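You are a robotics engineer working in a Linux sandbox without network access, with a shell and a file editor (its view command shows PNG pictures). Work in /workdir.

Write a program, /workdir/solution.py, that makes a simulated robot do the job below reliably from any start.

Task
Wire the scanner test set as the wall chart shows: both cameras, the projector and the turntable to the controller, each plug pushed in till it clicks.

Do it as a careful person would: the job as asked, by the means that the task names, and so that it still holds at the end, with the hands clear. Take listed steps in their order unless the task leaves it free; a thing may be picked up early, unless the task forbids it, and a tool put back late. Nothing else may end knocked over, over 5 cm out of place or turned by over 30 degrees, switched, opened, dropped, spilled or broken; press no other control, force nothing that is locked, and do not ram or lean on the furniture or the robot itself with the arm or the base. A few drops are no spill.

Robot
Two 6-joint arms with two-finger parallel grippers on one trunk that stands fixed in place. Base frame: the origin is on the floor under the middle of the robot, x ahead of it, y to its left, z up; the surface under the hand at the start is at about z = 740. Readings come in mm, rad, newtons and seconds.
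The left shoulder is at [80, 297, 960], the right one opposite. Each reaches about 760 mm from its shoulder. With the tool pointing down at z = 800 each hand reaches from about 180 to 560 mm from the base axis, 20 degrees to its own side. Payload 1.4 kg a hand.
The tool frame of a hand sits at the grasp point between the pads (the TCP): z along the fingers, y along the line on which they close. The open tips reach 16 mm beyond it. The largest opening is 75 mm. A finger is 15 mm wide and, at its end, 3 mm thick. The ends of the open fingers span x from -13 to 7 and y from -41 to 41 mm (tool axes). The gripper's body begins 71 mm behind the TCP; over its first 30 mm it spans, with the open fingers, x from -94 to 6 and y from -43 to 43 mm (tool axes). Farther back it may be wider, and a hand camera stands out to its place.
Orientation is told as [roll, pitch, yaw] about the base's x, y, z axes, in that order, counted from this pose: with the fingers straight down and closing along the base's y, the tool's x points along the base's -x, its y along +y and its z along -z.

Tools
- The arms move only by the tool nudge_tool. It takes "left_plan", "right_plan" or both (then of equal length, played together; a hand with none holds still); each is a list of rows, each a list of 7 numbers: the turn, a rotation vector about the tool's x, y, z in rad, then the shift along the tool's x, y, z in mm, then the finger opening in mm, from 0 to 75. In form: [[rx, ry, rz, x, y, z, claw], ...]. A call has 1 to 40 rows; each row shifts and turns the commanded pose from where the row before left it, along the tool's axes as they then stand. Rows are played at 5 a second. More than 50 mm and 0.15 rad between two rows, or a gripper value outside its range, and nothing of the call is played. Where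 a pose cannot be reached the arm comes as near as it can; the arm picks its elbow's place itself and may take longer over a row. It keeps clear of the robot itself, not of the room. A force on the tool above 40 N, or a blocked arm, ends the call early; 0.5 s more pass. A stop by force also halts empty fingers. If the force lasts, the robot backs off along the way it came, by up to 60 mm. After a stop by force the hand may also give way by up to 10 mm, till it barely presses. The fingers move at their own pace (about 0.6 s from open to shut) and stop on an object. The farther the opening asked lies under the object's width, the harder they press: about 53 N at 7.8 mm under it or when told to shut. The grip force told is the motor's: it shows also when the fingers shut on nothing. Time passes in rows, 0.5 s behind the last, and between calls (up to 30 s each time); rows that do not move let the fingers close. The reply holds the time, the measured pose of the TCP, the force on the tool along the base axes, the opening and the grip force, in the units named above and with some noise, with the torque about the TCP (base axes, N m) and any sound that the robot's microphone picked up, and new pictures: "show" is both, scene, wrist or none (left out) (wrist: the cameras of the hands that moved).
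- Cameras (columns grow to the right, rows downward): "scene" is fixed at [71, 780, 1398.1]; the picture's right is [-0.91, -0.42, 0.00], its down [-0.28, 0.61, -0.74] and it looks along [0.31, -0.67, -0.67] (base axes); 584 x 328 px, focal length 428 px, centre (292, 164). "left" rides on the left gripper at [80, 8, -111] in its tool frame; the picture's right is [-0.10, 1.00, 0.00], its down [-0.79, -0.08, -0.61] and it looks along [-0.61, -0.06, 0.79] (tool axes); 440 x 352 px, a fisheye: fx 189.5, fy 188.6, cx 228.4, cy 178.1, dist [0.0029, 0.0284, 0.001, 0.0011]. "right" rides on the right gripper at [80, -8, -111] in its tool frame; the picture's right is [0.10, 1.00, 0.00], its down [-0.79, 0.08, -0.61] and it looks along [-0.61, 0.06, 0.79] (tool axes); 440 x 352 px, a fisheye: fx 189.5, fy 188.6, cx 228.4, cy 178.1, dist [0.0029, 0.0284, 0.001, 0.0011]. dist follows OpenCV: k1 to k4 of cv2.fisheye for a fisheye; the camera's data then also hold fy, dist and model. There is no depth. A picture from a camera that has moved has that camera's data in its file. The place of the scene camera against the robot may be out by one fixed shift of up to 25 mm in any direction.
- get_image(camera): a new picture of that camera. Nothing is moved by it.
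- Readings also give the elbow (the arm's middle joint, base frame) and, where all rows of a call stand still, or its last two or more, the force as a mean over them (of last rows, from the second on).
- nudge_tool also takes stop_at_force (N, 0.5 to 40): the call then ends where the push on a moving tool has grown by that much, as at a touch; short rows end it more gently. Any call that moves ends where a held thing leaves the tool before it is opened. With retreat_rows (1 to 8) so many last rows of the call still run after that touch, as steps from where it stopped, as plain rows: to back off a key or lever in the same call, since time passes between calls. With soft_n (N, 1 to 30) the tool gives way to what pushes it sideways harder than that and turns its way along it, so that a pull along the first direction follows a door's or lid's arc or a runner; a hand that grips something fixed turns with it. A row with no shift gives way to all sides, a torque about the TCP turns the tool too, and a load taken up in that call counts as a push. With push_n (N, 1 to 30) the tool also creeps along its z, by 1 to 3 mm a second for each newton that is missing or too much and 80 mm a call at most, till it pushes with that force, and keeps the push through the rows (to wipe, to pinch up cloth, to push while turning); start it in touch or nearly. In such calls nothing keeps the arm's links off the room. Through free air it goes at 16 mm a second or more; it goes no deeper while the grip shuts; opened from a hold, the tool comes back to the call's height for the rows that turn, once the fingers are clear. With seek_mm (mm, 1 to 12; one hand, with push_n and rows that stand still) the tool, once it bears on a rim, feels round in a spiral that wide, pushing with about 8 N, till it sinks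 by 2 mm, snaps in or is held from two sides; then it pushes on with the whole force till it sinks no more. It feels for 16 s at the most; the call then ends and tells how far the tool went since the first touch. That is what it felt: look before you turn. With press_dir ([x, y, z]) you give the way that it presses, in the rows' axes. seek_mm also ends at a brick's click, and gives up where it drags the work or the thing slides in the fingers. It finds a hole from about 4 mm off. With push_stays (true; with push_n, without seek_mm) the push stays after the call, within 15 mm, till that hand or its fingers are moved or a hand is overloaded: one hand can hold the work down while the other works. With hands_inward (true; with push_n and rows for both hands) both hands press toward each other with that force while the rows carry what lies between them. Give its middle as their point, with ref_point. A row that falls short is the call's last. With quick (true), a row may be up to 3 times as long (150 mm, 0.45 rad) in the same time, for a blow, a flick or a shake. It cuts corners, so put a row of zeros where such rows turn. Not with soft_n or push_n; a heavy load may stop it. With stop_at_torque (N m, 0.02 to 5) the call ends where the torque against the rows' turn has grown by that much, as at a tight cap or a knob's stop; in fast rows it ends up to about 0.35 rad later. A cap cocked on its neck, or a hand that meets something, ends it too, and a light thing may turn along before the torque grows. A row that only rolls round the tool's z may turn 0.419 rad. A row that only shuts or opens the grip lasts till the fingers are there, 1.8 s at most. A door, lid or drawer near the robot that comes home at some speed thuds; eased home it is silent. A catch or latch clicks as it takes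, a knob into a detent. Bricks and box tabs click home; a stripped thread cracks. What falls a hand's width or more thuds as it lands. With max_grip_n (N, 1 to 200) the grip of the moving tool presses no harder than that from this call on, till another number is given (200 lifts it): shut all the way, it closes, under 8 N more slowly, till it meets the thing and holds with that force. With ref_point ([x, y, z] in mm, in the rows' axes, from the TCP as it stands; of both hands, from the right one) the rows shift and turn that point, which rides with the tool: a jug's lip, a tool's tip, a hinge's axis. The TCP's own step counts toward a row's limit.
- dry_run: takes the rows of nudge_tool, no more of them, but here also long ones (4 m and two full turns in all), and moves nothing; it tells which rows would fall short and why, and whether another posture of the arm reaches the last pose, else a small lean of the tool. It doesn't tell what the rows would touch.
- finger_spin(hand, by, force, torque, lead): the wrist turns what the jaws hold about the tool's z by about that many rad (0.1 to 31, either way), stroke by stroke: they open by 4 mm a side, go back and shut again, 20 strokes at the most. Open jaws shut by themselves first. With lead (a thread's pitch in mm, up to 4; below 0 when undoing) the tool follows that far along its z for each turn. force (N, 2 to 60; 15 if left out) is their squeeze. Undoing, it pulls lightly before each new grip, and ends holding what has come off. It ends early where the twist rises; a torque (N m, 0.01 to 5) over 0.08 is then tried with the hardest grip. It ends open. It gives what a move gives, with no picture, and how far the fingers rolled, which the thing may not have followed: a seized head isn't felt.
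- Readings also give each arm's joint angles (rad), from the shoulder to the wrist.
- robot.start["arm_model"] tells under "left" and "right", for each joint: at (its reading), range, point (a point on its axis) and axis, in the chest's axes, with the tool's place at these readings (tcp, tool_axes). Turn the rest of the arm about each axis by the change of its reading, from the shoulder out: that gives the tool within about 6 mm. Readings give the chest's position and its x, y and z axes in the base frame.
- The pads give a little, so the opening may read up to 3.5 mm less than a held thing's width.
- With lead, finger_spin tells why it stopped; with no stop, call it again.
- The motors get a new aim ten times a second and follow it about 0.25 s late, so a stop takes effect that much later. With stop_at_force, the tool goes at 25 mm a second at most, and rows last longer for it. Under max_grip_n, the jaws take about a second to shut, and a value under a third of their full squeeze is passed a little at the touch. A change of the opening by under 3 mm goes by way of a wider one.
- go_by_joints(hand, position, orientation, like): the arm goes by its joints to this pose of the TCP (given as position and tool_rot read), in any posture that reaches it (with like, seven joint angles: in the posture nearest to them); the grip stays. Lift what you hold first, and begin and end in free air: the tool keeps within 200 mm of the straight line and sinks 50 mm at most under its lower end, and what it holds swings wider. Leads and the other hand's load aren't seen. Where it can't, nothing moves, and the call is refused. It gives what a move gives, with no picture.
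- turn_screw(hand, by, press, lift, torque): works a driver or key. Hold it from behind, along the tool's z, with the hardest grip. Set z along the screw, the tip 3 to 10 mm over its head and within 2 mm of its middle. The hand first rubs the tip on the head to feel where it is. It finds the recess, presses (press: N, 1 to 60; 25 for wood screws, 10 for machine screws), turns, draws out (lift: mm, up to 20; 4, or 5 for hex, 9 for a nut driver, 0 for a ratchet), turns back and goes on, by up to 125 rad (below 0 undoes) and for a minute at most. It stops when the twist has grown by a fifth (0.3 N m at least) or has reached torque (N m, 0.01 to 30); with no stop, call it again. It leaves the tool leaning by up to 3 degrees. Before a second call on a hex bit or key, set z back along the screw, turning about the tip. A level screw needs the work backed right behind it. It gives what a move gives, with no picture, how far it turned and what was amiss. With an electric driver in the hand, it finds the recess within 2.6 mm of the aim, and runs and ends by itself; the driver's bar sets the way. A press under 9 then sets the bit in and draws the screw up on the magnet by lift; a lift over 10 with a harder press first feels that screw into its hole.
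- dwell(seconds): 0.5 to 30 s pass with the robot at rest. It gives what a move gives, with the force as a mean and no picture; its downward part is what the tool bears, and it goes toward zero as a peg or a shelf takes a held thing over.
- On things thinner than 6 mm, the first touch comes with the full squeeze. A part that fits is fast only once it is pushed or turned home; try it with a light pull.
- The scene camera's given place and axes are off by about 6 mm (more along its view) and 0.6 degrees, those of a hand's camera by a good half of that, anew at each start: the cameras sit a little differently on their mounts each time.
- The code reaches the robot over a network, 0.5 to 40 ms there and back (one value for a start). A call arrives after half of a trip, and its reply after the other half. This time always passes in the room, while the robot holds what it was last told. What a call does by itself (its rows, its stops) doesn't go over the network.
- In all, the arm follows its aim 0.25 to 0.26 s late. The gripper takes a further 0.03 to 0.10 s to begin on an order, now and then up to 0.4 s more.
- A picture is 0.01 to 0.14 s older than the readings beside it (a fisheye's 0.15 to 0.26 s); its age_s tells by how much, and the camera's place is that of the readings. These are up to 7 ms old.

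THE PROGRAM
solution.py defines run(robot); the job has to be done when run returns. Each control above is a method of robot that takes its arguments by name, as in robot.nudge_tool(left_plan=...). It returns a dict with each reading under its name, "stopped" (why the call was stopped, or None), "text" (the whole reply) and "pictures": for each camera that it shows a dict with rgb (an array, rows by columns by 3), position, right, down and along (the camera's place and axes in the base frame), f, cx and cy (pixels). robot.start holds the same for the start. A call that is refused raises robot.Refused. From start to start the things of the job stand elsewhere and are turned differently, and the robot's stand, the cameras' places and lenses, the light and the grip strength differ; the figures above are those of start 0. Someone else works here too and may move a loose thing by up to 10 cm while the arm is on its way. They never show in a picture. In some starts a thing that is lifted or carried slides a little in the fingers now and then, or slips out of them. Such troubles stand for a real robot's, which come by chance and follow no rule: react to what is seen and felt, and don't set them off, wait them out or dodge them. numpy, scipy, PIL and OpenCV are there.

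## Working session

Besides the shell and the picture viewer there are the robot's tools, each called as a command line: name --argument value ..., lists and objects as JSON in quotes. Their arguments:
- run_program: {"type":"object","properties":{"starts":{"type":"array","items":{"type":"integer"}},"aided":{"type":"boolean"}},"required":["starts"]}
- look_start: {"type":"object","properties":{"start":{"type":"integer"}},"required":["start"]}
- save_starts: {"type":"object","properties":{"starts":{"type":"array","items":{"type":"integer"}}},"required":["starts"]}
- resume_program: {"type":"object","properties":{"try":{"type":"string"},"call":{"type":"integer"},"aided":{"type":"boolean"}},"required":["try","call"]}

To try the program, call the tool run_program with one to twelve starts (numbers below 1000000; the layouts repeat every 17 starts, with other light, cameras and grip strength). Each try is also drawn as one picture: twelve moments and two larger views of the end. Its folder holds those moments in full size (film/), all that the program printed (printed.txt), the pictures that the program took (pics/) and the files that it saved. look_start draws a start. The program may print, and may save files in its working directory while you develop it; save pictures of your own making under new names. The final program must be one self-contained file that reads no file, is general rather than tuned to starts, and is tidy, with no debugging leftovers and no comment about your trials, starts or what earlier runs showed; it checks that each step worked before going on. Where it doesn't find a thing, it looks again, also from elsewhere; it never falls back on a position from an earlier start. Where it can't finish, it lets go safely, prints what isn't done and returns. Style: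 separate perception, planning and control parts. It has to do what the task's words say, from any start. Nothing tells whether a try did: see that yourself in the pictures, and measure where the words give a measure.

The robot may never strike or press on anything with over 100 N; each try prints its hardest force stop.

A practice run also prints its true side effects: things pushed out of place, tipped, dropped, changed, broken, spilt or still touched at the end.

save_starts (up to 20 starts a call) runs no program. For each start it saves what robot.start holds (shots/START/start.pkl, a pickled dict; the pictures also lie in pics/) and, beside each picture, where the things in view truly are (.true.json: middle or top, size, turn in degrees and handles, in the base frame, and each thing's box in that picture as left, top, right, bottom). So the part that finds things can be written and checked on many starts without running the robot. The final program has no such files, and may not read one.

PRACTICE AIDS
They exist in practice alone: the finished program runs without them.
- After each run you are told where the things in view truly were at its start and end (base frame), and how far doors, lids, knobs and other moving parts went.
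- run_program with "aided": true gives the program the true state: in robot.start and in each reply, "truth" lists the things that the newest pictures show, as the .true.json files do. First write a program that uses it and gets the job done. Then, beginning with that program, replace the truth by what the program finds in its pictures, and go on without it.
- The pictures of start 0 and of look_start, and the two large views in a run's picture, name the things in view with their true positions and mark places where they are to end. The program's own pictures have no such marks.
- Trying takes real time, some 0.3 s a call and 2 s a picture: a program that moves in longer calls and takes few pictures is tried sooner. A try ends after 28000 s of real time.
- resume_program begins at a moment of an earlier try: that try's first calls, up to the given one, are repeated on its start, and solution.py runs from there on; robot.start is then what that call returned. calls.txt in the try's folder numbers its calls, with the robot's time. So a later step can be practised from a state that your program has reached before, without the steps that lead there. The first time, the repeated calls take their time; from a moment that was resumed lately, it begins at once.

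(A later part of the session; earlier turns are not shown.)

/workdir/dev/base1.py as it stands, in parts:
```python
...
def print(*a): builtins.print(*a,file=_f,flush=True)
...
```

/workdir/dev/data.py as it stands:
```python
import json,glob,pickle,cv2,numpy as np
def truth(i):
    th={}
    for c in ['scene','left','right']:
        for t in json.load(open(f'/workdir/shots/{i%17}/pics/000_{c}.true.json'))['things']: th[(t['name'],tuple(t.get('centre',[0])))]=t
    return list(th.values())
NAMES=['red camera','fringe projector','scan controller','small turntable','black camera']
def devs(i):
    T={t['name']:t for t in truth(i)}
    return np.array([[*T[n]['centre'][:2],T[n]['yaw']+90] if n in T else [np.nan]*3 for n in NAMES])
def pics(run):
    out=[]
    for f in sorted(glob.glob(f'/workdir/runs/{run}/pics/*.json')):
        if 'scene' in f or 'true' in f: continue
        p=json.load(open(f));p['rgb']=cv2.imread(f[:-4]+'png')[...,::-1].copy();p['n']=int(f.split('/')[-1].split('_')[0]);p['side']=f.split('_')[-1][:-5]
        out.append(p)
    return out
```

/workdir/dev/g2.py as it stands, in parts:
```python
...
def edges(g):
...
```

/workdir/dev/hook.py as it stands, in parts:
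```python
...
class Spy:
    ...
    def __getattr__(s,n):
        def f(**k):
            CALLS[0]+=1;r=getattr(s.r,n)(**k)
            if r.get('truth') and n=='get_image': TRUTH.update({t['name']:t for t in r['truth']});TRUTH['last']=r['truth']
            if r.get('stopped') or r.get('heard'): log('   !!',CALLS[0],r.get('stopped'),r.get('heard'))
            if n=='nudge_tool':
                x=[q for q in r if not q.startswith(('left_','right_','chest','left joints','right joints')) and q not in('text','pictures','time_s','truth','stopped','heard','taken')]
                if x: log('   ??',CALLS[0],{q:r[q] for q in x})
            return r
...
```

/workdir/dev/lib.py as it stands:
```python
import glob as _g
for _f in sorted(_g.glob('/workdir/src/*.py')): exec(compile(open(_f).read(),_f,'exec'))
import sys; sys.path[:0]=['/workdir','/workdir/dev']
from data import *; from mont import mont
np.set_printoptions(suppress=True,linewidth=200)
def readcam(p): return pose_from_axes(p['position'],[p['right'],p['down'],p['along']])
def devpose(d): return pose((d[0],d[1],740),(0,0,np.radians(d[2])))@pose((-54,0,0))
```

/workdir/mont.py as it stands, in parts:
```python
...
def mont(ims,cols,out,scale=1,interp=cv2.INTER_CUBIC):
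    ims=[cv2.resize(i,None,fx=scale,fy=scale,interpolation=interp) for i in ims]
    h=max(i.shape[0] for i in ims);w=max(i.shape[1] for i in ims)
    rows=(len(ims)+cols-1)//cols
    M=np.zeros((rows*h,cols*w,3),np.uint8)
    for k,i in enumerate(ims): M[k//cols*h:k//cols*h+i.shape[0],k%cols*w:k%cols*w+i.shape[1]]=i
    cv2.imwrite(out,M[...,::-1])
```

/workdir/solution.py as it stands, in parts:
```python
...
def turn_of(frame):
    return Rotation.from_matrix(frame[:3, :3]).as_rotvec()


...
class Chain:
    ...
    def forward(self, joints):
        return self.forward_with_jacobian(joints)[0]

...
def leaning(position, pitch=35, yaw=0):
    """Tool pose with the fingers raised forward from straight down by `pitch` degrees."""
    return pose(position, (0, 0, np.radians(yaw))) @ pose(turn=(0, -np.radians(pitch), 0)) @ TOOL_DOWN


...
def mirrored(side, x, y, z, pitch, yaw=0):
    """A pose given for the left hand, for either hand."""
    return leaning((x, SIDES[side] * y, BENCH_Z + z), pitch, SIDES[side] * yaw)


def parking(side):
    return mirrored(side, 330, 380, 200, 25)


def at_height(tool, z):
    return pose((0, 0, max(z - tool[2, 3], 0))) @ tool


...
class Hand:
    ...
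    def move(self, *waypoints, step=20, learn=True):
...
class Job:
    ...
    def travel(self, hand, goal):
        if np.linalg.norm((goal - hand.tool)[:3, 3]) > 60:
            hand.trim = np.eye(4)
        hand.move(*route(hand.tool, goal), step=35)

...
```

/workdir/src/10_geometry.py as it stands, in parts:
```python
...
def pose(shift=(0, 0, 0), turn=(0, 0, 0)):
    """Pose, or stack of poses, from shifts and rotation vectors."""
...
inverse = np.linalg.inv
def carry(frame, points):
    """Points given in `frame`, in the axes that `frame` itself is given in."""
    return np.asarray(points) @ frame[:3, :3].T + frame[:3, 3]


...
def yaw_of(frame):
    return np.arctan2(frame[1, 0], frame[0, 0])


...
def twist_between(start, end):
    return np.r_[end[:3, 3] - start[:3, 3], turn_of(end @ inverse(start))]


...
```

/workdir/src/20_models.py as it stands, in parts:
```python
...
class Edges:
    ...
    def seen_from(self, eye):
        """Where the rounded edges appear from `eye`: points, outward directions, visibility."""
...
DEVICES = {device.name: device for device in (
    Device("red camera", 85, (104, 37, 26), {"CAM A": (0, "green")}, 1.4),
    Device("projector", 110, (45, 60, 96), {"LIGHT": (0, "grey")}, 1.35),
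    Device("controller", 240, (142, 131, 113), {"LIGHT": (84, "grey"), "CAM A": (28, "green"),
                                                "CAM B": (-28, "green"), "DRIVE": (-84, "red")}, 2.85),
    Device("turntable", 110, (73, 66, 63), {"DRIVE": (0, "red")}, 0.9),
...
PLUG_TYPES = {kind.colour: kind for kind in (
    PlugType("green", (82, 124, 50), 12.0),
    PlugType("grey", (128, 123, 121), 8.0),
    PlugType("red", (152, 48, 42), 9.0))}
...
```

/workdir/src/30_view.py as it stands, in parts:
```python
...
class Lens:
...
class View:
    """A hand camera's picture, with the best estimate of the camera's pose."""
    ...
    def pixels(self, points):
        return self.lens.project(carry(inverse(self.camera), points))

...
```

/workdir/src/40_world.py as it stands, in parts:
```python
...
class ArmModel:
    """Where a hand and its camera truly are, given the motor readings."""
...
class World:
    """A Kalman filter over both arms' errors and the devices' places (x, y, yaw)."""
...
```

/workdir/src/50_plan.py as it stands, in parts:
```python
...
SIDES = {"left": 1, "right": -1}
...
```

```bash
cd /workdir; head -62 runs/011_start0/log.txt | cut -c1-190; tail -22 runs/011_start0/log.txt | cut -c1-190
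```

```text
  look 0 l True [0.9, -5.9, 1.6, -2.6, 0.0, -0.1] 550 1.0 [] 1.9s call 16
  look 1 l True [-3.6, 0.6, 0.4, -0.7, 0.4, -0.4] 552 1.0 [] 0.3s call 18
  look 2 l True [2.5, -1.4, -2.1, 0.1, -0.6, 0.4] 438 0.99 [] 0.3s call 20
  look 3 l True [0.7, 0.7, -0.0, 0.0, -0.7, -0.2] 440 1.0 [] 0.3s call 22
  look 4 r True [0.1, -2.7, -2.3, -1.9, -0.3, -2.0] 508 0.99 [] 1.1s call 25
  look 5 r True [0.4, -0.1, 0.4, 0.6, -0.2, -0.0] 297 0.98 [] 0.1s call 27
  look 6 r True [-0.0, 0.9, 0.1, -0.2, -0.4, -0.4] 463 0.95 [] 0.1s call 29
  look 7 r True [-0.1, -0.2, 0.3, 0.4, -0.2, -0.1] 342 0.98 [] 0.1s call 31
green [(0.072, '358,474,-1'), (0.088, '373,100,-15'), (0.096, '289,-222,-13'), (0.1, '360,142,0')]
grey [(0.074, '422,340,-4'), (0.089, '417,204,-4'), (0.166, '469,64,-91')]
red [(0.044, '377,-116,-0'), (0.057, '375,21,-0')]
== grey plug into LIGHT of the controller left 417,204,-4 call 32
  look 8 l True [-5.3, 1.9, -0.7, 0.5, 1.3, -0.0] 523 1.0 [] 0.2s call 34
   locate 417,204,-4 [(0.124, '417,204,-3'), (0.156, '419,340,-4')]
  look 9 l True [3.4, -1.5, -0.1, -0.4, -0.9, -0.0] 460 1.0 [] 0.1s call 36
   locate 417,204,-3 [(0.12, '420,341,-4'), (0.145, '403,205,-3')]
   down [-1.2, 2.3, 0.2, 0.0, -0.1, 0.2] [0.8 1.1 3.1]
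   down [-0.4, 2.3, 0.7, 0.0, -0.3, 0.4] [-3.7  4.3  3.2]
  look 10 l True [1.5, 0.1, 0.2, -0.0, -0.2, 0.1] 461 1.0 [] 0.1s call 40
   gripped 16.9 [-1.0, 0.0, -1.3, 0.0, 0.0, 0.0]
   hold [-0.8, 0.1, -1.3, -0.1, 0.4, 0.3] 0.46 16.9
   tip [-43.8, 2.1, -31.9, -0.2, -0.1, -2.3] true [-27.0, 1.9, -32.0, 0.0, 0.0, -2.0]
  look 11 l True [-0.4, -0.9, 0.0, -0.1, 0.0, -0.0] 461 1.0 [] 0.1s call 42
   hold [-1.1, -0.3, -1.8, -0.2, -1.0, 0.6] 0.45 16.9
   tip [-21.6, -1.8, -0.8, -0.2, -1.0, 0.2] true [-5.1, -1.5, -1.0, 0.0, 0.0, -0.0]
   near 12 [-15.1  -1.3   0.3]
   near 5 [-15.1  -0.5   0.2]
  look 12 l True [-0.2, -0.1, 0.0, 0.1, 0.0, -0.1] 453 1.0 [] 0.1s call 45
   hold [-0.6, 0.0, -1.3, -0.0, -0.1, 0.2] 0.45 16.9
   tip [-14.6, -0.6, 0.3, 0.6, 2.6, -1.2] true [1.9, -1.1, 0.0, 0.0, 2.0, -1.0]
   near 0 [-11.9   0.4  -2.4]
   push 1 [-11.6, 0.3, -2.4, -0.8, -1.0, 0.1] [ 4.8 -0.5 -1.9] 16.9 []
   push 2 [-11.7, -0.3, -2.4, -0.6, -0.3, 0.2] [-6.9  2.5 -0.2] 16.9 []
   push 3 [-11.5, -0.4, -1.6, -0.2, 0.2, 0.1] [-4.5  2.  -4.8] 16.9 []
   push 4 [-11.0, 0.3, -1.5, -0.1, 0.1, -0.0] [-6.1  1.  -5.5] 16.9 []
   push 6 [-10.4, 0.2, -1.0, 0.0, 0.0, -0.2] [-7.4  1.9 -5.7] 16.9 []
   push 8 [-9.8, 0.2, -0.9, 0.0, -0.1, -0.2] [-13.6   2.4  -1.6] 16.9 []
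   push 10 [-9.1, 0.4, -0.4, 0.1, -0.2, -0.1] [-13.4   2.2  -2.7] 16.9 []
   push 12 [-8.1, 0.7, -0.2, 0.0, -0.3, 0.1] [-16.7   1.2  -2.7] 16.9 []
   push 14 [-7.0, 0.2, 0.1, -0.0, -0.4, 0.0] [-19.8   3.4  -1.6] 16.9 []
   !! 56 stopped in row 2 (left hand): the arm was blocked; the commanded pose is now the measured one snap
   ?? 56 {'stops so far': 1, 'stopped in row 2 (left hand)': 'the arm was blocked; the commanded pose is now the measured one'}
   push 16 [-0.6, 3.7, 1.6, 0.2, -0.8, 0.8] [-0.4 -1.1  0.3] 16.9 ['snap']
   ?? 57 {'stops so far': 1}
  look 13 l True [-0.4, -0.3, -0.5, -0.0, 0.1, 0.1] 433 1.0 [] 0.1s call 58
   hold [-1.1, -0.3, -3.2, -0.0, -2.7, 0.3] 0.46 16.9
   tip [-7.1, -0.6, -0.3, 0.2, -3.2, 2.4] true [8.0, -0.3, -0.5, -0.0, 1.0, 2.0]
   ?? 59 {'stops so far': 1}
   ?? 60 {'stops so far': 1}
  look 14 l True [0.9, -0.6, 0.0, -0.1, -0.3, 0.1] 499 1.0 [] 0.1s call 61
== grey plug into LIGHT of the projector left 422,340,-4 call 61
   ?? 62 {'stops so far': 1}
  look 15 l True [-0.9, -0.8, -0.0, -0.2, 0.3, -0.1] 442 0.99 [] 0.1s call 63
   locate 422,340,-4 [(0.097, '421,339,5')]
   ?? 64 {'stops so far': 1}
  look 16 l True [1.2, 0.7, 0.0, -0.2, -0.4, -0.0] 353 1.0 [] 0.1s call 65
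   locate 421,339,5 [(0.144, '407,339,4')]
   ?? 66 {'stops so far': 1}
   down [1.0, -0.7, -0.4, -0.1, -0.1, 0.3] [1.3 0.9 3.2]
   ?? 67 {'stops so far': 1}
  look 17 l True [0.4, 0.2, 0.0, 0.2, 0.0, 0.2] 342 0.96 [] 0.1s call 68
   gripped 16.9 [-2.2, 0.0, 0.1, 0.0, 0.0, 0.0]
  look 55 r True [0.6, 0.1, 1.0, 0.2, 0.4, -0.1] 408 0.98 [] 0.1s call 209
   locate 371,95,-15 [(0.069, '373,98,-15')]
   ?? 210 {'stops so far': 1}
  look 56 r True [0.9, 1.8, -0.2, 0.5, -0.3, 0.1] 395 0.98 [] 0.1s call 211
   locate 373,98,-15 [(0.079, '373,98,-15')]
   ?? 212 {'stops so far': 1}
  look 57 r True [-0.6, -0.3, -0.4, -0.1, -0.1, 0.1] 371 0.98 [] 0.1s call 213
   locate 373,98,-15 [(0.1, '373,99,-14')]
   ?? 214 {'stops so far': 1}
   down [-0.7, -8.4, 15.7, -2.1, 0.5, 0.1] [ 1.  -0.1  2.1]
   ?? 215 {'stops so far': 1}
   down [-1.4, -9.5, 10.9, -1.9, 0.5, 0.2] [0.9 1.8 2.2]
   ?? 216 {'stops so far': 1}
   down [1.9, -0.0, 18.6, -0.4, -0.1, 0.1] [-4.1 -9.3  1.3]
   ?? 217 {'stops so far': 1}
   SETBACK the fingers did not close on the plug
   ?? 218 {'stops so far': 1}
   ?? 219 {'stops so far': 1}
  look 58 r True [0.5, 1.7, -1.8, 0.3, -0.1, -0.2] 379 0.98 [] 0.1s call 220
   ?? 221 {'stops so far': 1}
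   ?? 222 {'stops so far': 1}
real 323 cpu 14
```

```bash
cd /workdir; sed -i "s/'stopped','heard','taken')/'stopped','heard','taken','stops so far') and not q.startswith('stopped in')/" dev/hook.py; tail -n +63 runs/011_start0/log.txt | grep -v -e '??' -e '  look' -e near -e ' hold' | cut -c1-130 | head -150
```

```text
   tip [-47.4, 9.2, -32.9, 0.0, 0.5, 11.6] true [-31.5, 13.0, -32.0, 0.0, 0.0, 12.0]
   tip [-17.7, -1.1, 1.2, 0.0, -1.3, 0.5] true [-1.9, -0.2, 2.0, 0.0, 0.0, 1.0]
   tip [-14.0, -0.1, 0.6, -0.4, 1.7, 0.0] true [2.1, 0.2, -0.4, -0.0, 3.0, 1.0]
   push 1 [-11.8, -1.3, -0.1, 0.4, -0.9, -0.1] [1.4 0.8 0.4] 16.9 []
   push 2 [-11.8, 0.4, -0.6, 0.1, -0.3, 0.1] [-11.1  -1.1   5.5] 16.9 []
   push 3 [-11.5, 0.4, -0.1, -0.1, 0.0, 0.1] [-11.5   2.3   4.3] 16.9 []
   push 4 [-11.1, 0.3, 0.1, -0.2, -0.0, 0.0] [-12.7   0.6   4.6] 16.9 []
   push 6 [-10.4, 0.6, 0.5, -0.0, -0.1, 0.0] [-15.7   1.2   4.9] 16.9 []
   push 8 [-9.4, 0.8, 0.6, 0.1, -0.2, 0.0] [-18.2   1.7   4.2] 16.9 []
   !! 81 None snap
   push 10 [-5.2, 0.8, 1.0, 0.3, -0.6, -0.2] [-16.4   1.3   2.2] 16.9 ['snap']
   tip [-8.1, -0.1, -0.4, 0.1, -3.2, -0.2] true [9.1, 0.4, 0.0, 0.0, 0.0, 0.0]
== red plug into DRIVE of the controller left 375,21,-0 call 86
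   locate 375,21,-0 [(0.095, '375,20,-2'), (0.11, '377,-117,2')]
   locate 375,20,-2 [(0.118, '376,19,-0'), (0.13, '378,-118,5')]
   down [3.0, -0.7, 1.2, -0.4, -0.3, 0.0] [-2.6  4.4  3. ]
   down [2.4, 1.0, 1.1, -0.0, -0.2, 0.2] [-0.6  3.1 -0.3]
   down [1.7, 2.5, -0.3, 0.5, -0.1, 0.1] [-2.6  4.   2.5]
   gripped 17.2 [-3.2, 0.0, 0.2, 0.0, 0.0, 0.0]
   tip [-68.9, -17.8, -31.8, 0.2, -0.4, 2.2] true [-68.3, -17.2, -32.0, 0.0, 0.0, 3.0]
   tip [-16.9, -4.1, 4.6, -0.7, -1.2, 0.4] true [-16.5, -3.2, 4.5, 0.0, -1.0, 1.0]
   tip [-5.3, -0.9, 1.2, -0.1, -0.1, -0.1] true [-5.5, -0.1, 2.0, 0.0, 0.0, 1.0]
   push 1 [1.0, -0.2, -0.2, -0.3, 0.1, -0.1] [-7.8  4.7  2.2] 17.2 []
   push 2 [1.6, -0.7, -0.1, -0.4, 0.1, -0.0] [-8.4  5.6  0.9] 17.2 []
   push 3 [2.8, -0.3, -0.3, -0.1, 0.2, -0.0] [-9.2  5.3  1.4] 17.2 []
   push 4 [3.9, -0.4, 0.1, 0.1, 0.1, -0.1] [-12.    6.2   1.5] 17.2 []
   push 6 [5.4, -0.2, 0.2, -0.0, -0.2, 0.1] [-13.6   5.    1.9] 17.2 []
   push 8 [6.5, -0.0, 0.5, 0.2, -0.2, -0.3] [-16.9   5.3   1.6] 17.2 []
   push 10 [7.8, 0.2, 0.6, 0.4, -0.1, -0.4] [-17.8   5.3   1.1] 17.2 []
   !! 109 None snap
   push 12 [12.9, 0.6, 1.1, -0.2, -0.6, 0.4] [-19.2   4.5   0.2] 17.2 ['snap']
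   tip [9.3, -0.2, -0.3, 0.1, -0.0, -0.1] true [9.5, 0.2, 0.0, 0.0, 0.0, 1.0]
== red plug into DRIVE of the turntable right 377,-116,-0 call 115
   locate 377,-116,-0 [(0.146, '382,-113,-29')]
   locate 382,-113,-29 [(0.084, '382,-112,-30')]
   locate 382,-112,-30 [(0.117, '381,-112,-30')]
   down [0.4, -0.2, 0.2, -0.2, 0.1, -0.5] [-0.2 -0.8  3. ]
   gripped 16.9 [-1.5, 0.0, -0.4, 0.0, 0.0, 0.0]
   tip [-69.1, -9.5, -31.7, 0.0, 0.9, -34.7] true [-66.0, -12.2, -32.0, 0.0, 0.0, -34.0]
   tip [-22.0, 2.7, -2.8, 0.4, 0.6, -0.3] true [-18.2, 3.2, -3.5, -0.0, 1.0, 1.0]
   tip [-6.5, -0.8, 0.7, 0.0, -0.6, -0.1] true [-2.4, -0.2, 0.0, 0.0, 0.0, 1.0]
   push 1 [-2.4, -0.6, 0.7, -0.2, 0.1, 0.0] [-7.  -2.5  3. ] 16.9 []
   push 2 [-1.3, -0.3, 1.1, 0.0, -0.1, -0.1] [-8.5 -2.9  2.6] 16.9 []
   push 3 [-0.5, -0.5, 0.7, -0.0, -0.0, -0.1] [-11.7  -3.7   3.6] 16.9 []
   push 4 [0.2, -0.7, 1.1, 0.0, -0.1, -0.1] [-11.1  -2.5   5.3] 16.9 []
   push 6 [2.2, -0.9, 1.4, 0.1, -0.3, -0.3] [-13.5  -3.    4.9] 16.9 []
   push 8 [3.8, -1.2, 1.7, -0.4, -0.3, 0.2] [-15.4  -3.9   5.6] 16.9 []
   !! 137 None snap
   push 10 [8.5, -1.1, 2.0, -0.0, -0.7, -0.4] [-17.4  -4.2   4.2] 16.9 ['snap']
   tip [5.9, -0.4, 0.4, -0.2, 0.8, 0.3] true [9.7, -0.2, 0.0, 0.0, 0.0, 1.0]
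== green plug into CAM A of the controller left 360,142,0 call 143
   locate 360,142,0 [(0.101, '372,100,-15'), (0.147, '359,141,-0')]
   locate 359,141,-0 [(0.11, '372,100,-14'), (0.153, '346,141,2'), (0.166, '240,96,-103')]
   down [5.2, -2.1, 1.7, -0.6, -0.6, 0.1] [1.7 0.6 3.9]
   down [4.6, -0.9, 1.2, -0.4, -0.6, 0.3] [ 4.9 -1.6 -3.4]
   down [3.8, -0.0, 1.0, -0.1, -0.5, 0.3] [ 4.3  0.5 -3. ]
   gripped 17.2 [-4.6, 0.0, -1.2, 0.0, 0.0, 0.0]
   tip [-99.0, -12.1, -32.3, -0.4, -0.5, 4.0] true [-84.8, -12.4, -32.0, 0.0, 0.0, 3.0]
   tip [-20.1, 1.3, 3.6, 0.1, 0.1, 0.1] true [-7.0, -0.1, 1.5, 0.0, 1.0, -1.0]
   tip [-13.3, -0.1, -3.0, 0.2, 0.5, -0.4] true [1.0, -1.0, -3.0, 0.0, 2.0, -1.0]
   push 1 [-12.1, 0.6, -0.2, -0.8, -1.1, 0.6] [ 5.2 -1.3 -3.9] 16.9 []
   push 2 [-11.2, 1.0, -0.7, -0.4, -0.6, 0.5] [-7.4  3.4  0.5] 16.9 []
   push 3 [-10.5, -0.3, -0.4, 0.1, -0.2, -0.2] [-9.1  3.8 -0.3] 16.9 []
   push 4 [-9.2, -0.2, -0.2, 0.3, -0.1, -0.3] [-11.2   2.5   0.8] 16.9 []
   push 6 [-6.8, 0.3, 0.3, -0.1, -0.2, 0.4] [-10.4   1.8  -0.4] 16.9 []
   push 8 [-4.3, 0.7, 0.2, 0.2, -0.4, 0.1] [-15.2   1.6   0.9] 16.9 []
   push 10 [-2.5, 0.6, 0.6, 0.2, -0.0, 0.1] [-18.8   2.4   1.8] 16.9 []
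   !! 166 None snap
   push 12 [2.1, 0.8, 0.9, -0.1, -0.7, 0.4] [-20.5   2.8   1.1] 16.9 ['snap']
   tip [-1.1, 0.5, -2.4, 0.3, 0.6, 0.1] true [13.0, 0.8, 0.0, 0.0, 0.0, 0.0]
== green plug into CAM A of the red camera left 358,474,-1 call 171
   locate 358,474,-1 [(0.127, '355,472,-0')]
   locate 355,472,-0 [(0.144, '356,473,-0'), (0.144, '270,340,-66'), (0.149, '250,395,-69'), (0.159, '299,274,112')]
   down [1.6, -1.1, -0.5, -0.2, -0.6, 0.2] [-0.1 -0.5  3.3]
   gripped 17.2 [-1.9, 0.0, 0.4, 0.0, 0.0, 0.0]
   tip [-81.7, -17.2, -31.1, 0.0, -1.3, 12.5] true [-79.8, -16.8, -32.0, 0.0, 0.0, 13.0]
   tip [-20.4, 1.6, 2.7, 0.6, -0.4, 0.3] true [-18.5, 1.1, 2.0, 0.0, 0.0, 1.0]
   tip [-4.6, 0.3, 1.7, 0.1, 0.1, -0.2] true [-3.0, 0.0, -0.5, -0.0, 1.0, 1.0]
   push 1 [1.4, 0.7, 1.3, -0.1, -0.4, 0.2] [-6.3 -2.5  2.6] 17.2 []
   push 2 [2.3, 0.1, 1.5, -0.4, -0.2, 0.0] [-8.4 -3.5  3.1] 17.2 []
   push 3 [5.7, 0.5, 1.2, -0.1, -0.3, -0.3] [-9.4 -2.3  2.3] 17.2 []
   push 4 [6.9, 0.6, 1.3, 0.0, 0.0, 0.3] [-13.5  -1.7   4.3] 17.2 []
   push 6 [8.3, 0.7, 1.4, -0.1, -0.0, 0.3] [-16.   -1.2   4. ] 17.2 []
   push 8 [9.3, 0.4, 1.7, 0.0, -0.1, 0.1] [-17.4   0.4   4.2] 17.2 []
   push 10 [10.4, 0.6, 1.8, 0.2, -0.2, 0.0] [-18.1   0.    5.1] 17.2 []
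   !! 192 None snap
   push 12 [14.5, 0.5, 2.1, 0.5, -0.6, -0.4] [-21.5  -1.    5.3] 17.2 ['snap']
   tip [11.2, 0.2, 0.2, -0.1, -0.1, 0.0] true [13.3, 0.1, 0.0, 0.0, 0.0, 1.0]
== green plug into CAM B of the controller left 373,100,-15 call 197
   locate 373,100,-15 [(0.112, '372,99,-15')]
   locate 372,99,-15 []
   SETBACK the plug is not to be seen
== green plug into CAM B of the black camera right 289,-222,-13 call 205
   locate 289,-222,-13 [(0.15, '371,95,-15')]
   locate 371,95,-15 [(0.069, '373,98,-15')]
   locate 373,98,-15 [(0.079, '373,98,-15')]
   locate 373,98,-15 [(0.1, '373,99,-14')]
   down [-0.7, -8.4, 15.7, -2.1, 0.5, 0.1] [ 1.  -0.1  2.1]
   down [-1.4, -9.5, 10.9, -1.9, 0.5, 0.2] [0.9 1.8 2.2]
   down [1.9, -0.0, 18.6, -0.4, -0.1, 0.1] [-4.1 -9.3  1.3]
   SETBACK the fingers did not close on the plug
real 323 cpu 14
```

View /workdir/runs/011_start0/film.png

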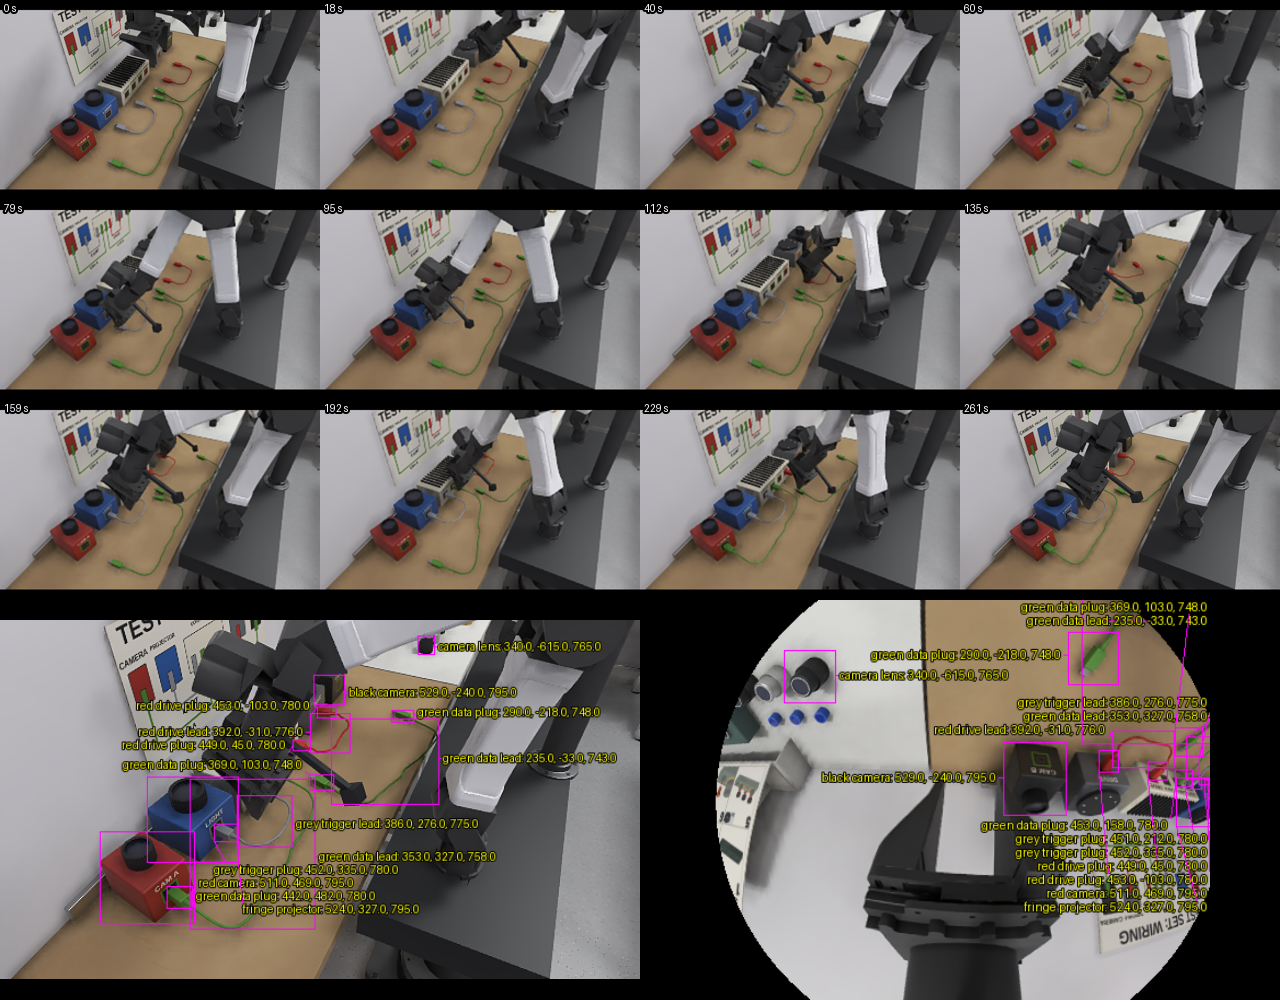

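```bash
cd /workdir; cat >> dev/lib.py <<'E'
def tw(t): return (np.asarray(t)*[1,1,1,57.3,57.3,57.3]).round(1)
def rel(a,b): return tw(twist_between(np.eye(4),inverse(a)@b))
def pl(f): return '%.0f,%.0f,%.0f'%(f[0,3],f[1,3],57.3*yaw_of(f))
def log(*a): pass
TN=dict(zip(DEVICES,NAMES))
def views(run):
    run=_g.glob(f'/workdir/runs/{run}*')[0];s0=pickle.load(open(run+'/start.pkl','rb'));LL={s:Lens(s0['pictures'][s]) for s in SIDES}
    V=pickle.load(open(run+'/views.pkl','rb'))
    for r in V: r['lens']=LL[r['side']]
    return V
def mkview(r):
    v=View(r['rgb'],r['lens'],r['camera'],np.unpackbits(r['mask']).reshape(352,440));v.rec={};v.placed=r['placed'];return v
def mkworld(r):
    W=World({'left':0,'right':0});W.frames=r['frames'];return W
def trueplugs(r):
    """true plugs in the filter's gauge"""
    T={t['name']:t for t in r['truth']};a=[];b=[];w=[]
    for n,f in r['frames'].items():
        if TN[n] in T:
            d=T[TN[n]];a.append(devpose([*d['centre'][:2],d['yaw']+90])[:2,3]);b.append(f[:2,3]);w.append(1/np.linalg.norm(f[:3,3]-r['camera'][:3,3])**3)
    if not a: return []
    a=np.array(a)@[1,1j];b=np.array(b)@[1,1j];w=np.array(w)/sum(w);am=w@a;bm=w@b;th=np.angle(((b-bm)*np.conj(a-am)).sum()+1)
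    G=pose((bm.real,bm.imag,0),(0,0,th))@pose((-am.real,-am.imag,0));out=[]
    for t in r['truth']:
        if 'plug' in t['name']:
            k=PLUG_TYPES[t['name'].split()[0]]
            out.append((k,G@pose(t['centre'],(0,0,np.radians(t['yaw']+90)))@pose(turn=(0,np.radians(t['tilt']-90),0))@pose(((15-k.nose)/2,0,0))))
    return out
def crop(r,v,p,h=45,gain=1.3,frames=(),kind=None,z=4):
    c=v.pixels(p).round().astype(int).clip(0,[439,351]);im=np.pad(r['rgb'],((h,h),(h,h),(0,0)))[c[1]:c[1]+2*h,c[0]:c[0]+2*h]
    im=cv2.resize((im*gain).clip(0,255).astype(np.uint8),None,fx=z,fy=z,interpolation=cv2.INTER_CUBIC)
    for f,col in zip(frames,((255,255,0),(0,255,255),(255,0,255))):
        l,o,vis=(kind or PLUG_TYPES['grey']).edges.seen_from(carry(inverse(f),v.camera[:3,3]))
        for q in (v.pixels(carry(f,l[vis]))-c+h+.5)*z: cv2.circle(im,tuple(q.astype(int).tolist()),0,col,-1)
    return im[::-1,::-1]
E
cat > dev/v3.py <<'E'
exec(open('/workdir/dev/lib.py').read())
V=views('011');ims=[]
for i,r in enumerate(V):
    if r['width']>30 and r['width']<40:
        v=mkview(r);tcp=(r['camera']@inverse(r['mount']))[:3,3]
        k,f=min(trueplugs(r),key=lambda x:np.linalg.norm(x[1][:3,3]-tcp))
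        if f[2,3]<760: ims.append(crop(r,v,f[:3,3],40,z=3,frames=[f]))
mont(ims[:20],5,'/workdir/v/a.png')
E
python dev/v3.py
```

```text
(no output)
```

View /workdir/v/a.png

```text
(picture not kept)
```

```bash
cd /workdir; grep -n -A6 "CAM B of the black" runs/011_start0/log.txt | grep -v '??' | cut -c1-160; cat > dev/v4.py <<'E'
exec(open('/workdir/dev/lib.py').read())
V=views(sys.argv[1]);I=[int(a) for a in sys.argv[2:]]
for i in I: r=V[i];print(i,r['camera'][:3,3].round(),(r['camera']@inverse(r['mount']))[:3,3].round(),r['joints'].round(2),((r['aim']-r['joints'])*1000).round())
mont([V[i]['rgb'][::-1,::-1] for i in I],min(3,len(I)),'/workdir/v/a.png',1 if len(I)>2 else 1.4)
E
python dev/v4.py 011 54 2 3 6 7 4
```

```text
327:== green plug into CAM B of the black camera right 289,-222,-13 call 205
329-  look 54 r True [-3.8, -3.1, -0.5, -0.8, 1.0, 0.0] 336 0.97 [] 0.2s call 207
330-   locate 289,-222,-13 [(0.15, '371,95,-15')]
332-  look 55 r True [0.6, 0.1, 1.0, 0.2, 0.4, -0.1] 408 0.98 [] 0.1s call 209
333-   locate 371,95,-15 [(0.069, '373,98,-15')]
54 [ 139. -202.  874.] [ 263. -223.  821.] [ 0.56 -0.23  2.74  0.18  1.94  0.66] [ -10.  146.  101. -302.   16.  -10.]
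2 [235. 115. 987.] [333. 109. 889.] [0.6  0.29 1.85 0.88 1.71 0.57] [  9.  16. -21.  14. -15.  11.]
3 [237. 349. 987.] [336. 343. 891.] [-0.14  0.07  2.11  0.79  1.59 -0.16] [ -2.  14. -20. -11. -16. -14.]
6 [ 235. -115.  987.] [ 331. -106.  890.] [0.6  0.28 1.85 0.85 1.63 0.57] [  1.  10. -12.  16. -12.   8.]
7 [ 235. -349.  986.] [ 331. -340.  890.] [-0.14  0.07  2.1   0.78  1.51 -0.15] [ -8.   7. -13.  16. -12. -19.]
4 [ 214. -138.  951.] [ 349. -135.  928.] [ 0.71 -0.14  2.29  0.34  2.04  0.54] [ -1.  16. -21. -19.  12.   5.]
```

View /workdir/v/a.png

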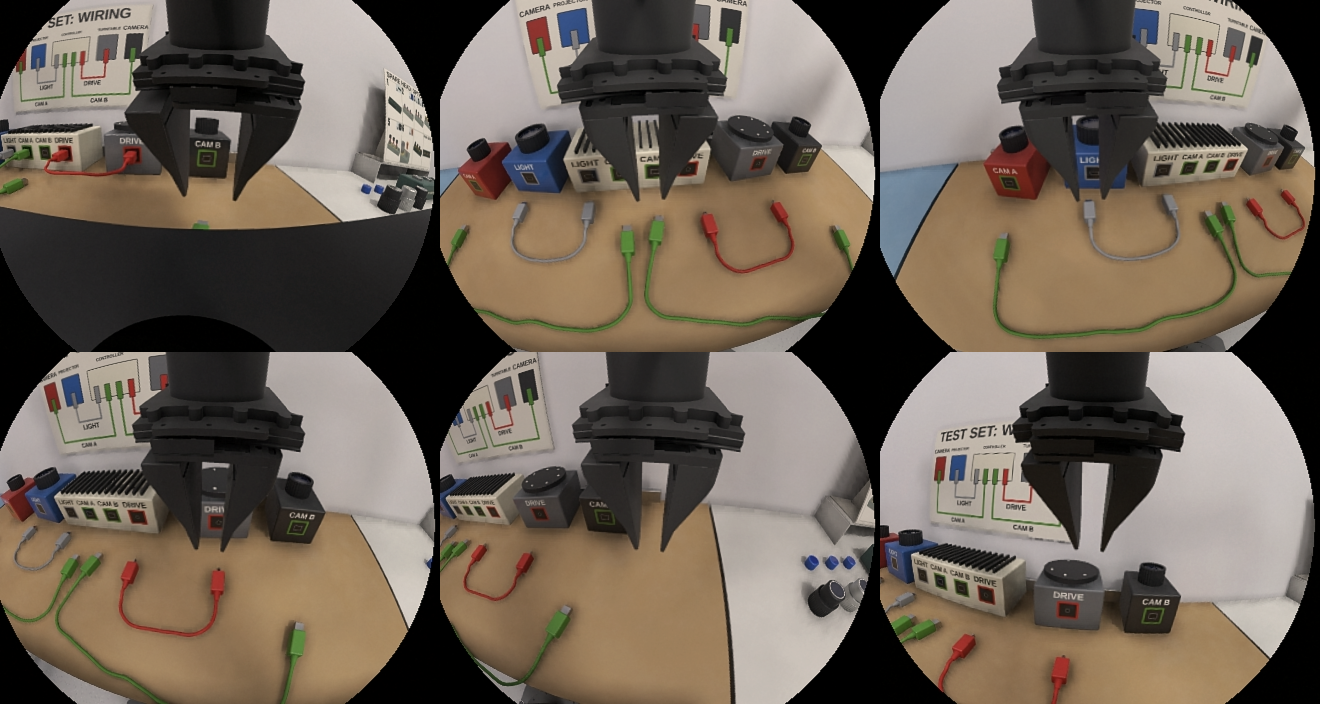

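```bash
cd /workdir; cat > dev/e6.py <<'E'
RESUME=None
def _run(robot):
    J=Job(robot)
    for s,h in J.hands.items(): h.move(mirrored(s,430,450,340,55),step=40)
    for s,h in J.hands.items(): J.travel(h,parking(s))
    h=J.hands['right'];h.opening=36
    def dry(goal):
        rows=[];last=h.model.chain.forward(h.aim)
        for t in (at_height(goal,940),goal):
            st=inverse(last)@t;last=t;rows.append([*turn_of(st).tolist(),*st[:3,3].tolist(),36.])
        return robot.dry_run(right_plan=rows)
    t=time.time()
    log(dry(leaning((400,-220,758))));log(dry(leaning((275,-220,758))));log(dry(leaning((363,100,758),35,-15)));log(time.time()-t)
    R={}
    for y,yaw in((-450,0),(-300,0),(-220,-14),(-100,0),(0,0),(60,0)):
      for p in(35,25,10,0):
        for z in (758,800):
          for x in range(340,215,-10):
            r=dry(leaning((x,y,z),p,yaw));R[y,yaw,p,z,x]=dict(r)
    pickle.dump(R,open('dry.pkl','wb'))
E
cat src/*.py dev/hook.py dev/e6.py > solution.py
```

```text
(no output)
```

run_program --starts '[0]' --aided true

```text
start 0: the program ran to its end; ended at 25 s after 631 calls; force stops 0; side effects: none; picture: runs/012_start0/film.png
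truly, at the start (base frame, mm): green data lead middle [253.0, 310.0, 743.0]; green data plug middle [355.0, 146.0, 748.0], turned -89.0 degrees; green data plug middle [347.0, 478.0, 748.0], turned -89.0 degrees; grey trigger lead middle [347.0, 279.0, 744.0]; grey trigger plug middle [410.0, 210.0, 748.0], turned -91.0 degrees; grey trigger plug middle [411.0, 346.0, 748.0], turned -91.0 degrees; red drive lead middle [310.0, -44.0, 744.0]; red drive plug middle [371.0, 26.0, 748.0], turned -88.0 degrees; red drive plug middle [375.0, -110.0, 748.0], turned -88.0 degrees; green data lead middle [235.0, -33.0, 743.0]; green data plug middle [370.0, 104.0, 748.0], turned -104.0 degrees; green data plug middle [290.0, -218.0, 748.0], turned -104.0 degrees; small turntable middle [525.0, -97.0, 787.0], turned -85.0 degrees; fringe projector middle [524.0, 327.0, 795.0], turned -96.0 degrees; scan controller middle [520.0, 127.0, 784.0], turned -89.0 degrees; black camera middle [529.0, -240.0, 795.0], turned -90.0 degrees
truly, at the end (base frame, mm): green data lead middle [253.0, 310.0, 743.0]; green data plug middle [355.0, 146.0, 748.0], turned -89.0 degrees; green data plug middle [347.0, 478.0, 748.0], turned -89.0 degrees; grey trigger lead middle [347.0, 279.0, 744.0]; grey trigger plug middle [410.0, 210.0, 748.0], turned -91.0 degrees; grey trigger plug middle [411.0, 346.0, 748.0], turned -91.0 degrees; red drive lead middle [310.0, -44.0, 744.0]; red drive plug middle [371.0, 26.0, 748.0], turned -88.0 degrees; red drive plug middle [375.0, -110.0, 748.0], turned -88.0 degrees; green data lead middle [235.0, -33.0, 743.0]; green data plug middle [370.0, 104.0, 748.0], turned -104.0 degrees; green data plug middle [290.0, -218.0, 748.0], turned -104.0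 degrees; fringe projector middle [524.0, 327.0, 795.0], turned -96.0 degrees; red camera middle [511.0, 469.0, 795.0], turned -101.0 degrees; black camera middle [529.0, -240.0, 795.0], turned -90.0 degrees; camera lens middle [340.0, -615.0, 765.0], turned -90.0 degrees
```

```bash
cd /workdir; cut -c1-1300 runs/012_start0/log.txt
```

```text
{'stopped': None, 'text': 'every row is in reach', 'every row is in reach': '', 'truth': [{'name': 'green data lead', 'centre': [253.0, 310.0, 743.0], 'corners': [[252.0, 157.0, 742.0], [327.0, 145.0, 748.0], [320.0, 477.0, 748.0], [241.0, 464.0, 742.0]], 'top_z': 748.0}, {'name': 'green data plug', 'centre': [355.0, 146.0, 748.0], 'size': [18.0, 16.0, 59.0], 'yaw': -89.0, 'tilt': 90, 'foot_top_z': [740.0, 756.0]}, {'name': 'green data plug', 'centre': [347.0, 478.0, 748.0], 'size': [18.0, 16.0, 59.0], 'yaw': -89.0, 'tilt': 90, 'foot_top_z': [740.0, 756.0]}, {'name': 'grey trigger lead', 'centre': [347.0, 279.0, 744.0], 'corners': [[343.0, 221.0, 743.0], [384.0, 210.0, 748.0], [386.0, 346.0, 748.0], [344.0, 336.0, 743.0]], 'top_z': 749.0}, {'name': 'grey trigger plug', 'centre': [410.0, 210.0, 748.0], 'size': [18.0, 16.0, 55.0], 'yaw': -91.0, 'tilt': 90, 'foot_top_z': [740.0, 756.0]}, {'name': 'grey trigger plug', 'centre': [411.0, 346.0, 748.0], 'size': [18.0, 16.0, 55.0], 'yaw': -91.0, 'tilt': 90, 'foot_top_z': [740.0, 756.0]}, {'name': 'red drive lead', 'centre': [310.0, -44.0, 744.0], 'corners': [[306.0, -102.0, 743.0], [349.0, -111.0, 748.0], [345.0, 25.0, 748.0], [304.0, 14.0, 743.0]], 'top_z': 749.0}, {'name': 'red drive plug', 'centre': [371.0, 26.0, 748.0], 'size': [18.0
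{'stopped': None, 'text': "right hand would fall short: row 2 (row 2: the arm would meet the robot's body; short by 68.0 mm and 0.0 rad; no clear posture reaches the last pose from here; it does with the tool turned by [0.0, 0.524, 0.0] rad about the base axes)", 'right hand would fall short': "row 2 (row 2: the arm would meet the robot's body; short by 68.0 mm and 0.0 rad; no clear posture reaches the last pose from here; it does with the tool turned by [0.0, 0.524, 0.0] rad about the base axes)", 'truth': [{'name': 'green data lead', 'centre': [253.0, 310.0, 743.0], 'corners': [[252.0, 157.0, 742.0], [327.0, 145.0, 748.0], [320.0, 477.0, 748.0], [241.0, 464.0, 742.0]], 'top_z': 748.0}, {'name': 'green data plug', 'centre': [355.0, 146.0, 748.0], 'size': [18.0, 16.0, 59.0], 'yaw': -89.0, 'tilt': 90, 'foot_top_z': [740.0, 756.0]}, {'name': 'green data plug', 'centre': [347.0, 478.0, 748.0], 'size': [18.0, 16.0, 59.0], 'yaw': -89.0, 'tilt': 90, 'foot_top_z': [740.0, 756.0]}, {'name': 'grey trigger lead', 'centre': [347.0, 279.0, 744.0], 'corners': [[343.0, 221.0, 743.0], [384.0, 210.0, 748.0], [386.0, 346.0, 748.0], [344.0, 336.0, 743.0]], 'top_z': 749.0}, {'name': 'grey trigger plug', 'centre': [410.0, 210.0, 748.0], 'size': [18.0, 16.0, 55.0], 'yaw': -91.0, 'tilt': 90, 'foot_top
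{'stopped': None, 'text': 'every row is in reach', 'every row is in reach': '', 'truth': [{'name': 'green data lead', 'centre': [253.0, 310.0, 743.0], 'corners': [[252.0, 157.0, 742.0], [327.0, 145.0, 748.0], [320.0, 477.0, 748.0], [241.0, 464.0, 742.0]], 'top_z': 748.0}, {'name': 'green data plug', 'centre': [355.0, 146.0, 748.0], 'size': [18.0, 16.0, 59.0], 'yaw': -89.0, 'tilt': 90, 'foot_top_z': [740.0, 756.0]}, {'name': 'green data plug', 'centre': [347.0, 478.0, 748.0], 'size': [18.0, 16.0, 59.0], 'yaw': -89.0, 'tilt': 90, 'foot_top_z': [740.0, 756.0]}, {'name': 'grey trigger lead', 'centre': [347.0, 279.0, 744.0], 'corners': [[343.0, 221.0, 743.0], [384.0, 210.0, 748.0], [386.0, 346.0, 748.0], [344.0, 336.0, 743.0]], 'top_z': 749.0}, {'name': 'grey trigger plug', 'centre': [410.0, 210.0, 748.0], 'size': [18.0, 16.0, 55.0], 'yaw': -91.0, 'tilt': 90, 'foot_top_z': [740.0, 756.0]}, {'name': 'grey trigger plug', 'centre': [411.0, 346.0, 748.0], 'size': [18.0, 16.0, 55.0], 'yaw': -91.0, 'tilt': 90, 'foot_top_z': [740.0, 756.0]}, {'name': 'red drive lead', 'centre': [310.0, -44.0, 744.0], 'corners': [[306.0, -102.0, 743.0], [349.0, -111.0, 748.0], [345.0, 25.0, 748.0], [304.0, 14.0, 743.0]], 'top_z': 749.0}, {'name': 'red drive plug', 'centre': [371.0, 26.0, 748.0], 'size': [18.0
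0.9797060489654541
real 126 cpu 1
```

```bash
cd /workdir; python - <<'E'
exec(open('/workdir/dev/lib.py').read())
import re
R=pickle.load(open('runs/012_start0/dry.pkl','rb'));G={}
for (y,yaw,p,z,x),r in R.items(): G.setdefault((y,yaw),{}).setdefault((p,z),[]).append((x,r['text']))
why=set()
for k,g in G.items():
    o=[]
    for (p,z),l in g.items():
        ok=[x for x,t in l if 'every row' in t];m=min(ok) if ok else 999
        why|={re.search(r'\(row \d: ([^;]*);',t).group(1) for x,t in l if 'every row' not in t}
        o.append('p%d z%d:%d(c%.0f)'%(p,z,m,carry(leaning((m,k[0],z),p,k[1]),(80,-8,-111))[0]))
    print(k,' '.join(o))
print(why)
V=views('011')
for i in (55,56,57): print(V[i]['joints'].round(2),((V[i]['aim']-V[i]['joints'])*1000).round())
s0=pickle.load(open('shots/0/start.pkl','rb'));print(ArmModel(s0,'right').chain.limits.T)
E
```

```text
(-450, 0) p35 z758:220(c91) p35 z800:220(c91) p25 z758:220(c101) p25 z800:220(c101) p10 z758:220(c122) p10 z800:220(c122) p0 z758:220(c140) p0 z800:220(c140)
(-300, 0) p35 z758:320(c191) p35 z800:320(c191) p25 z758:310(c191) p25 z800:290(c171) p10 z758:280(c182) p10 z800:250(c152) p0 z758:230(c150) p0 z800:230(c150)
(-220, -14) p35 z758:320(c193) p35 z800:320(c193) p25 z758:310(c192) p25 z800:280(c162) p10 z758:280(c183) p10 z800:220(c123) p0 z758:220(c140) p0 z800:220(c140)
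(-100, 0) p35 z758:320(c191) p35 z800:320(c191) p25 z758:310(c191) p25 z800:290(c171) p10 z758:280(c182) p10 z800:220(c122) p0 z758:220(c140) p0 z800:220(c140)
(0, 0) p35 z758:320(c191) p35 z800:320(c191) p25 z758:310(c191) p25 z800:220(c101) p10 z758:280(c182) p10 z800:220(c122) p0 z758:220(c140) p0 z800:220(c140)
(60, 0) p35 z758:320(c191) p35 z800:320(c191) p25 z758:310(c191) p25 z800:220(c101) p10 z758:280(c182) p10 z800:220(c122) p0 z758:220(c140) p0 z800:220(c140)
{'joint 4 at its end (1 is at the shoulder)', "the arm would meet the robot's body"}
[1.04 0.86 1.2  0.85 2.09 1.24] [  16.   51.   94. -150.   39.    5.]
[1.05 0.89 1.2  0.85 2.11 1.24] [  14.   48.   86. -151.   33.  -18.]
[1.04 0.93 1.21 0.8  2.11 1.24] [  -6.   59.   88. -145.   34.  -17.]
[[-2.58309 -1.53589  0.03491 -1.53589  0.03491 -2.05949]
 [ 3.01942  2.05949  3.05433  1.53589  3.10669  2.05949]]
```

```bash
cd /workdir; grep '??' runs/011_start0/log.txt | grep -v "{'stops so far': 1}" | cut -c1-600
```

```text
   ?? 56 {'stops so far': 1, 'stopped in row 2 (left hand)': 'the arm was blocked; the commanded pose is now the measured one'}
   ?? 206 {'right hand out of reach, approached as far as the arm can': "row 9 (row 9: the arm would meet the robot's body; short by 8.0 mm and 0.0 rad)", 'stops so far': 1}
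```

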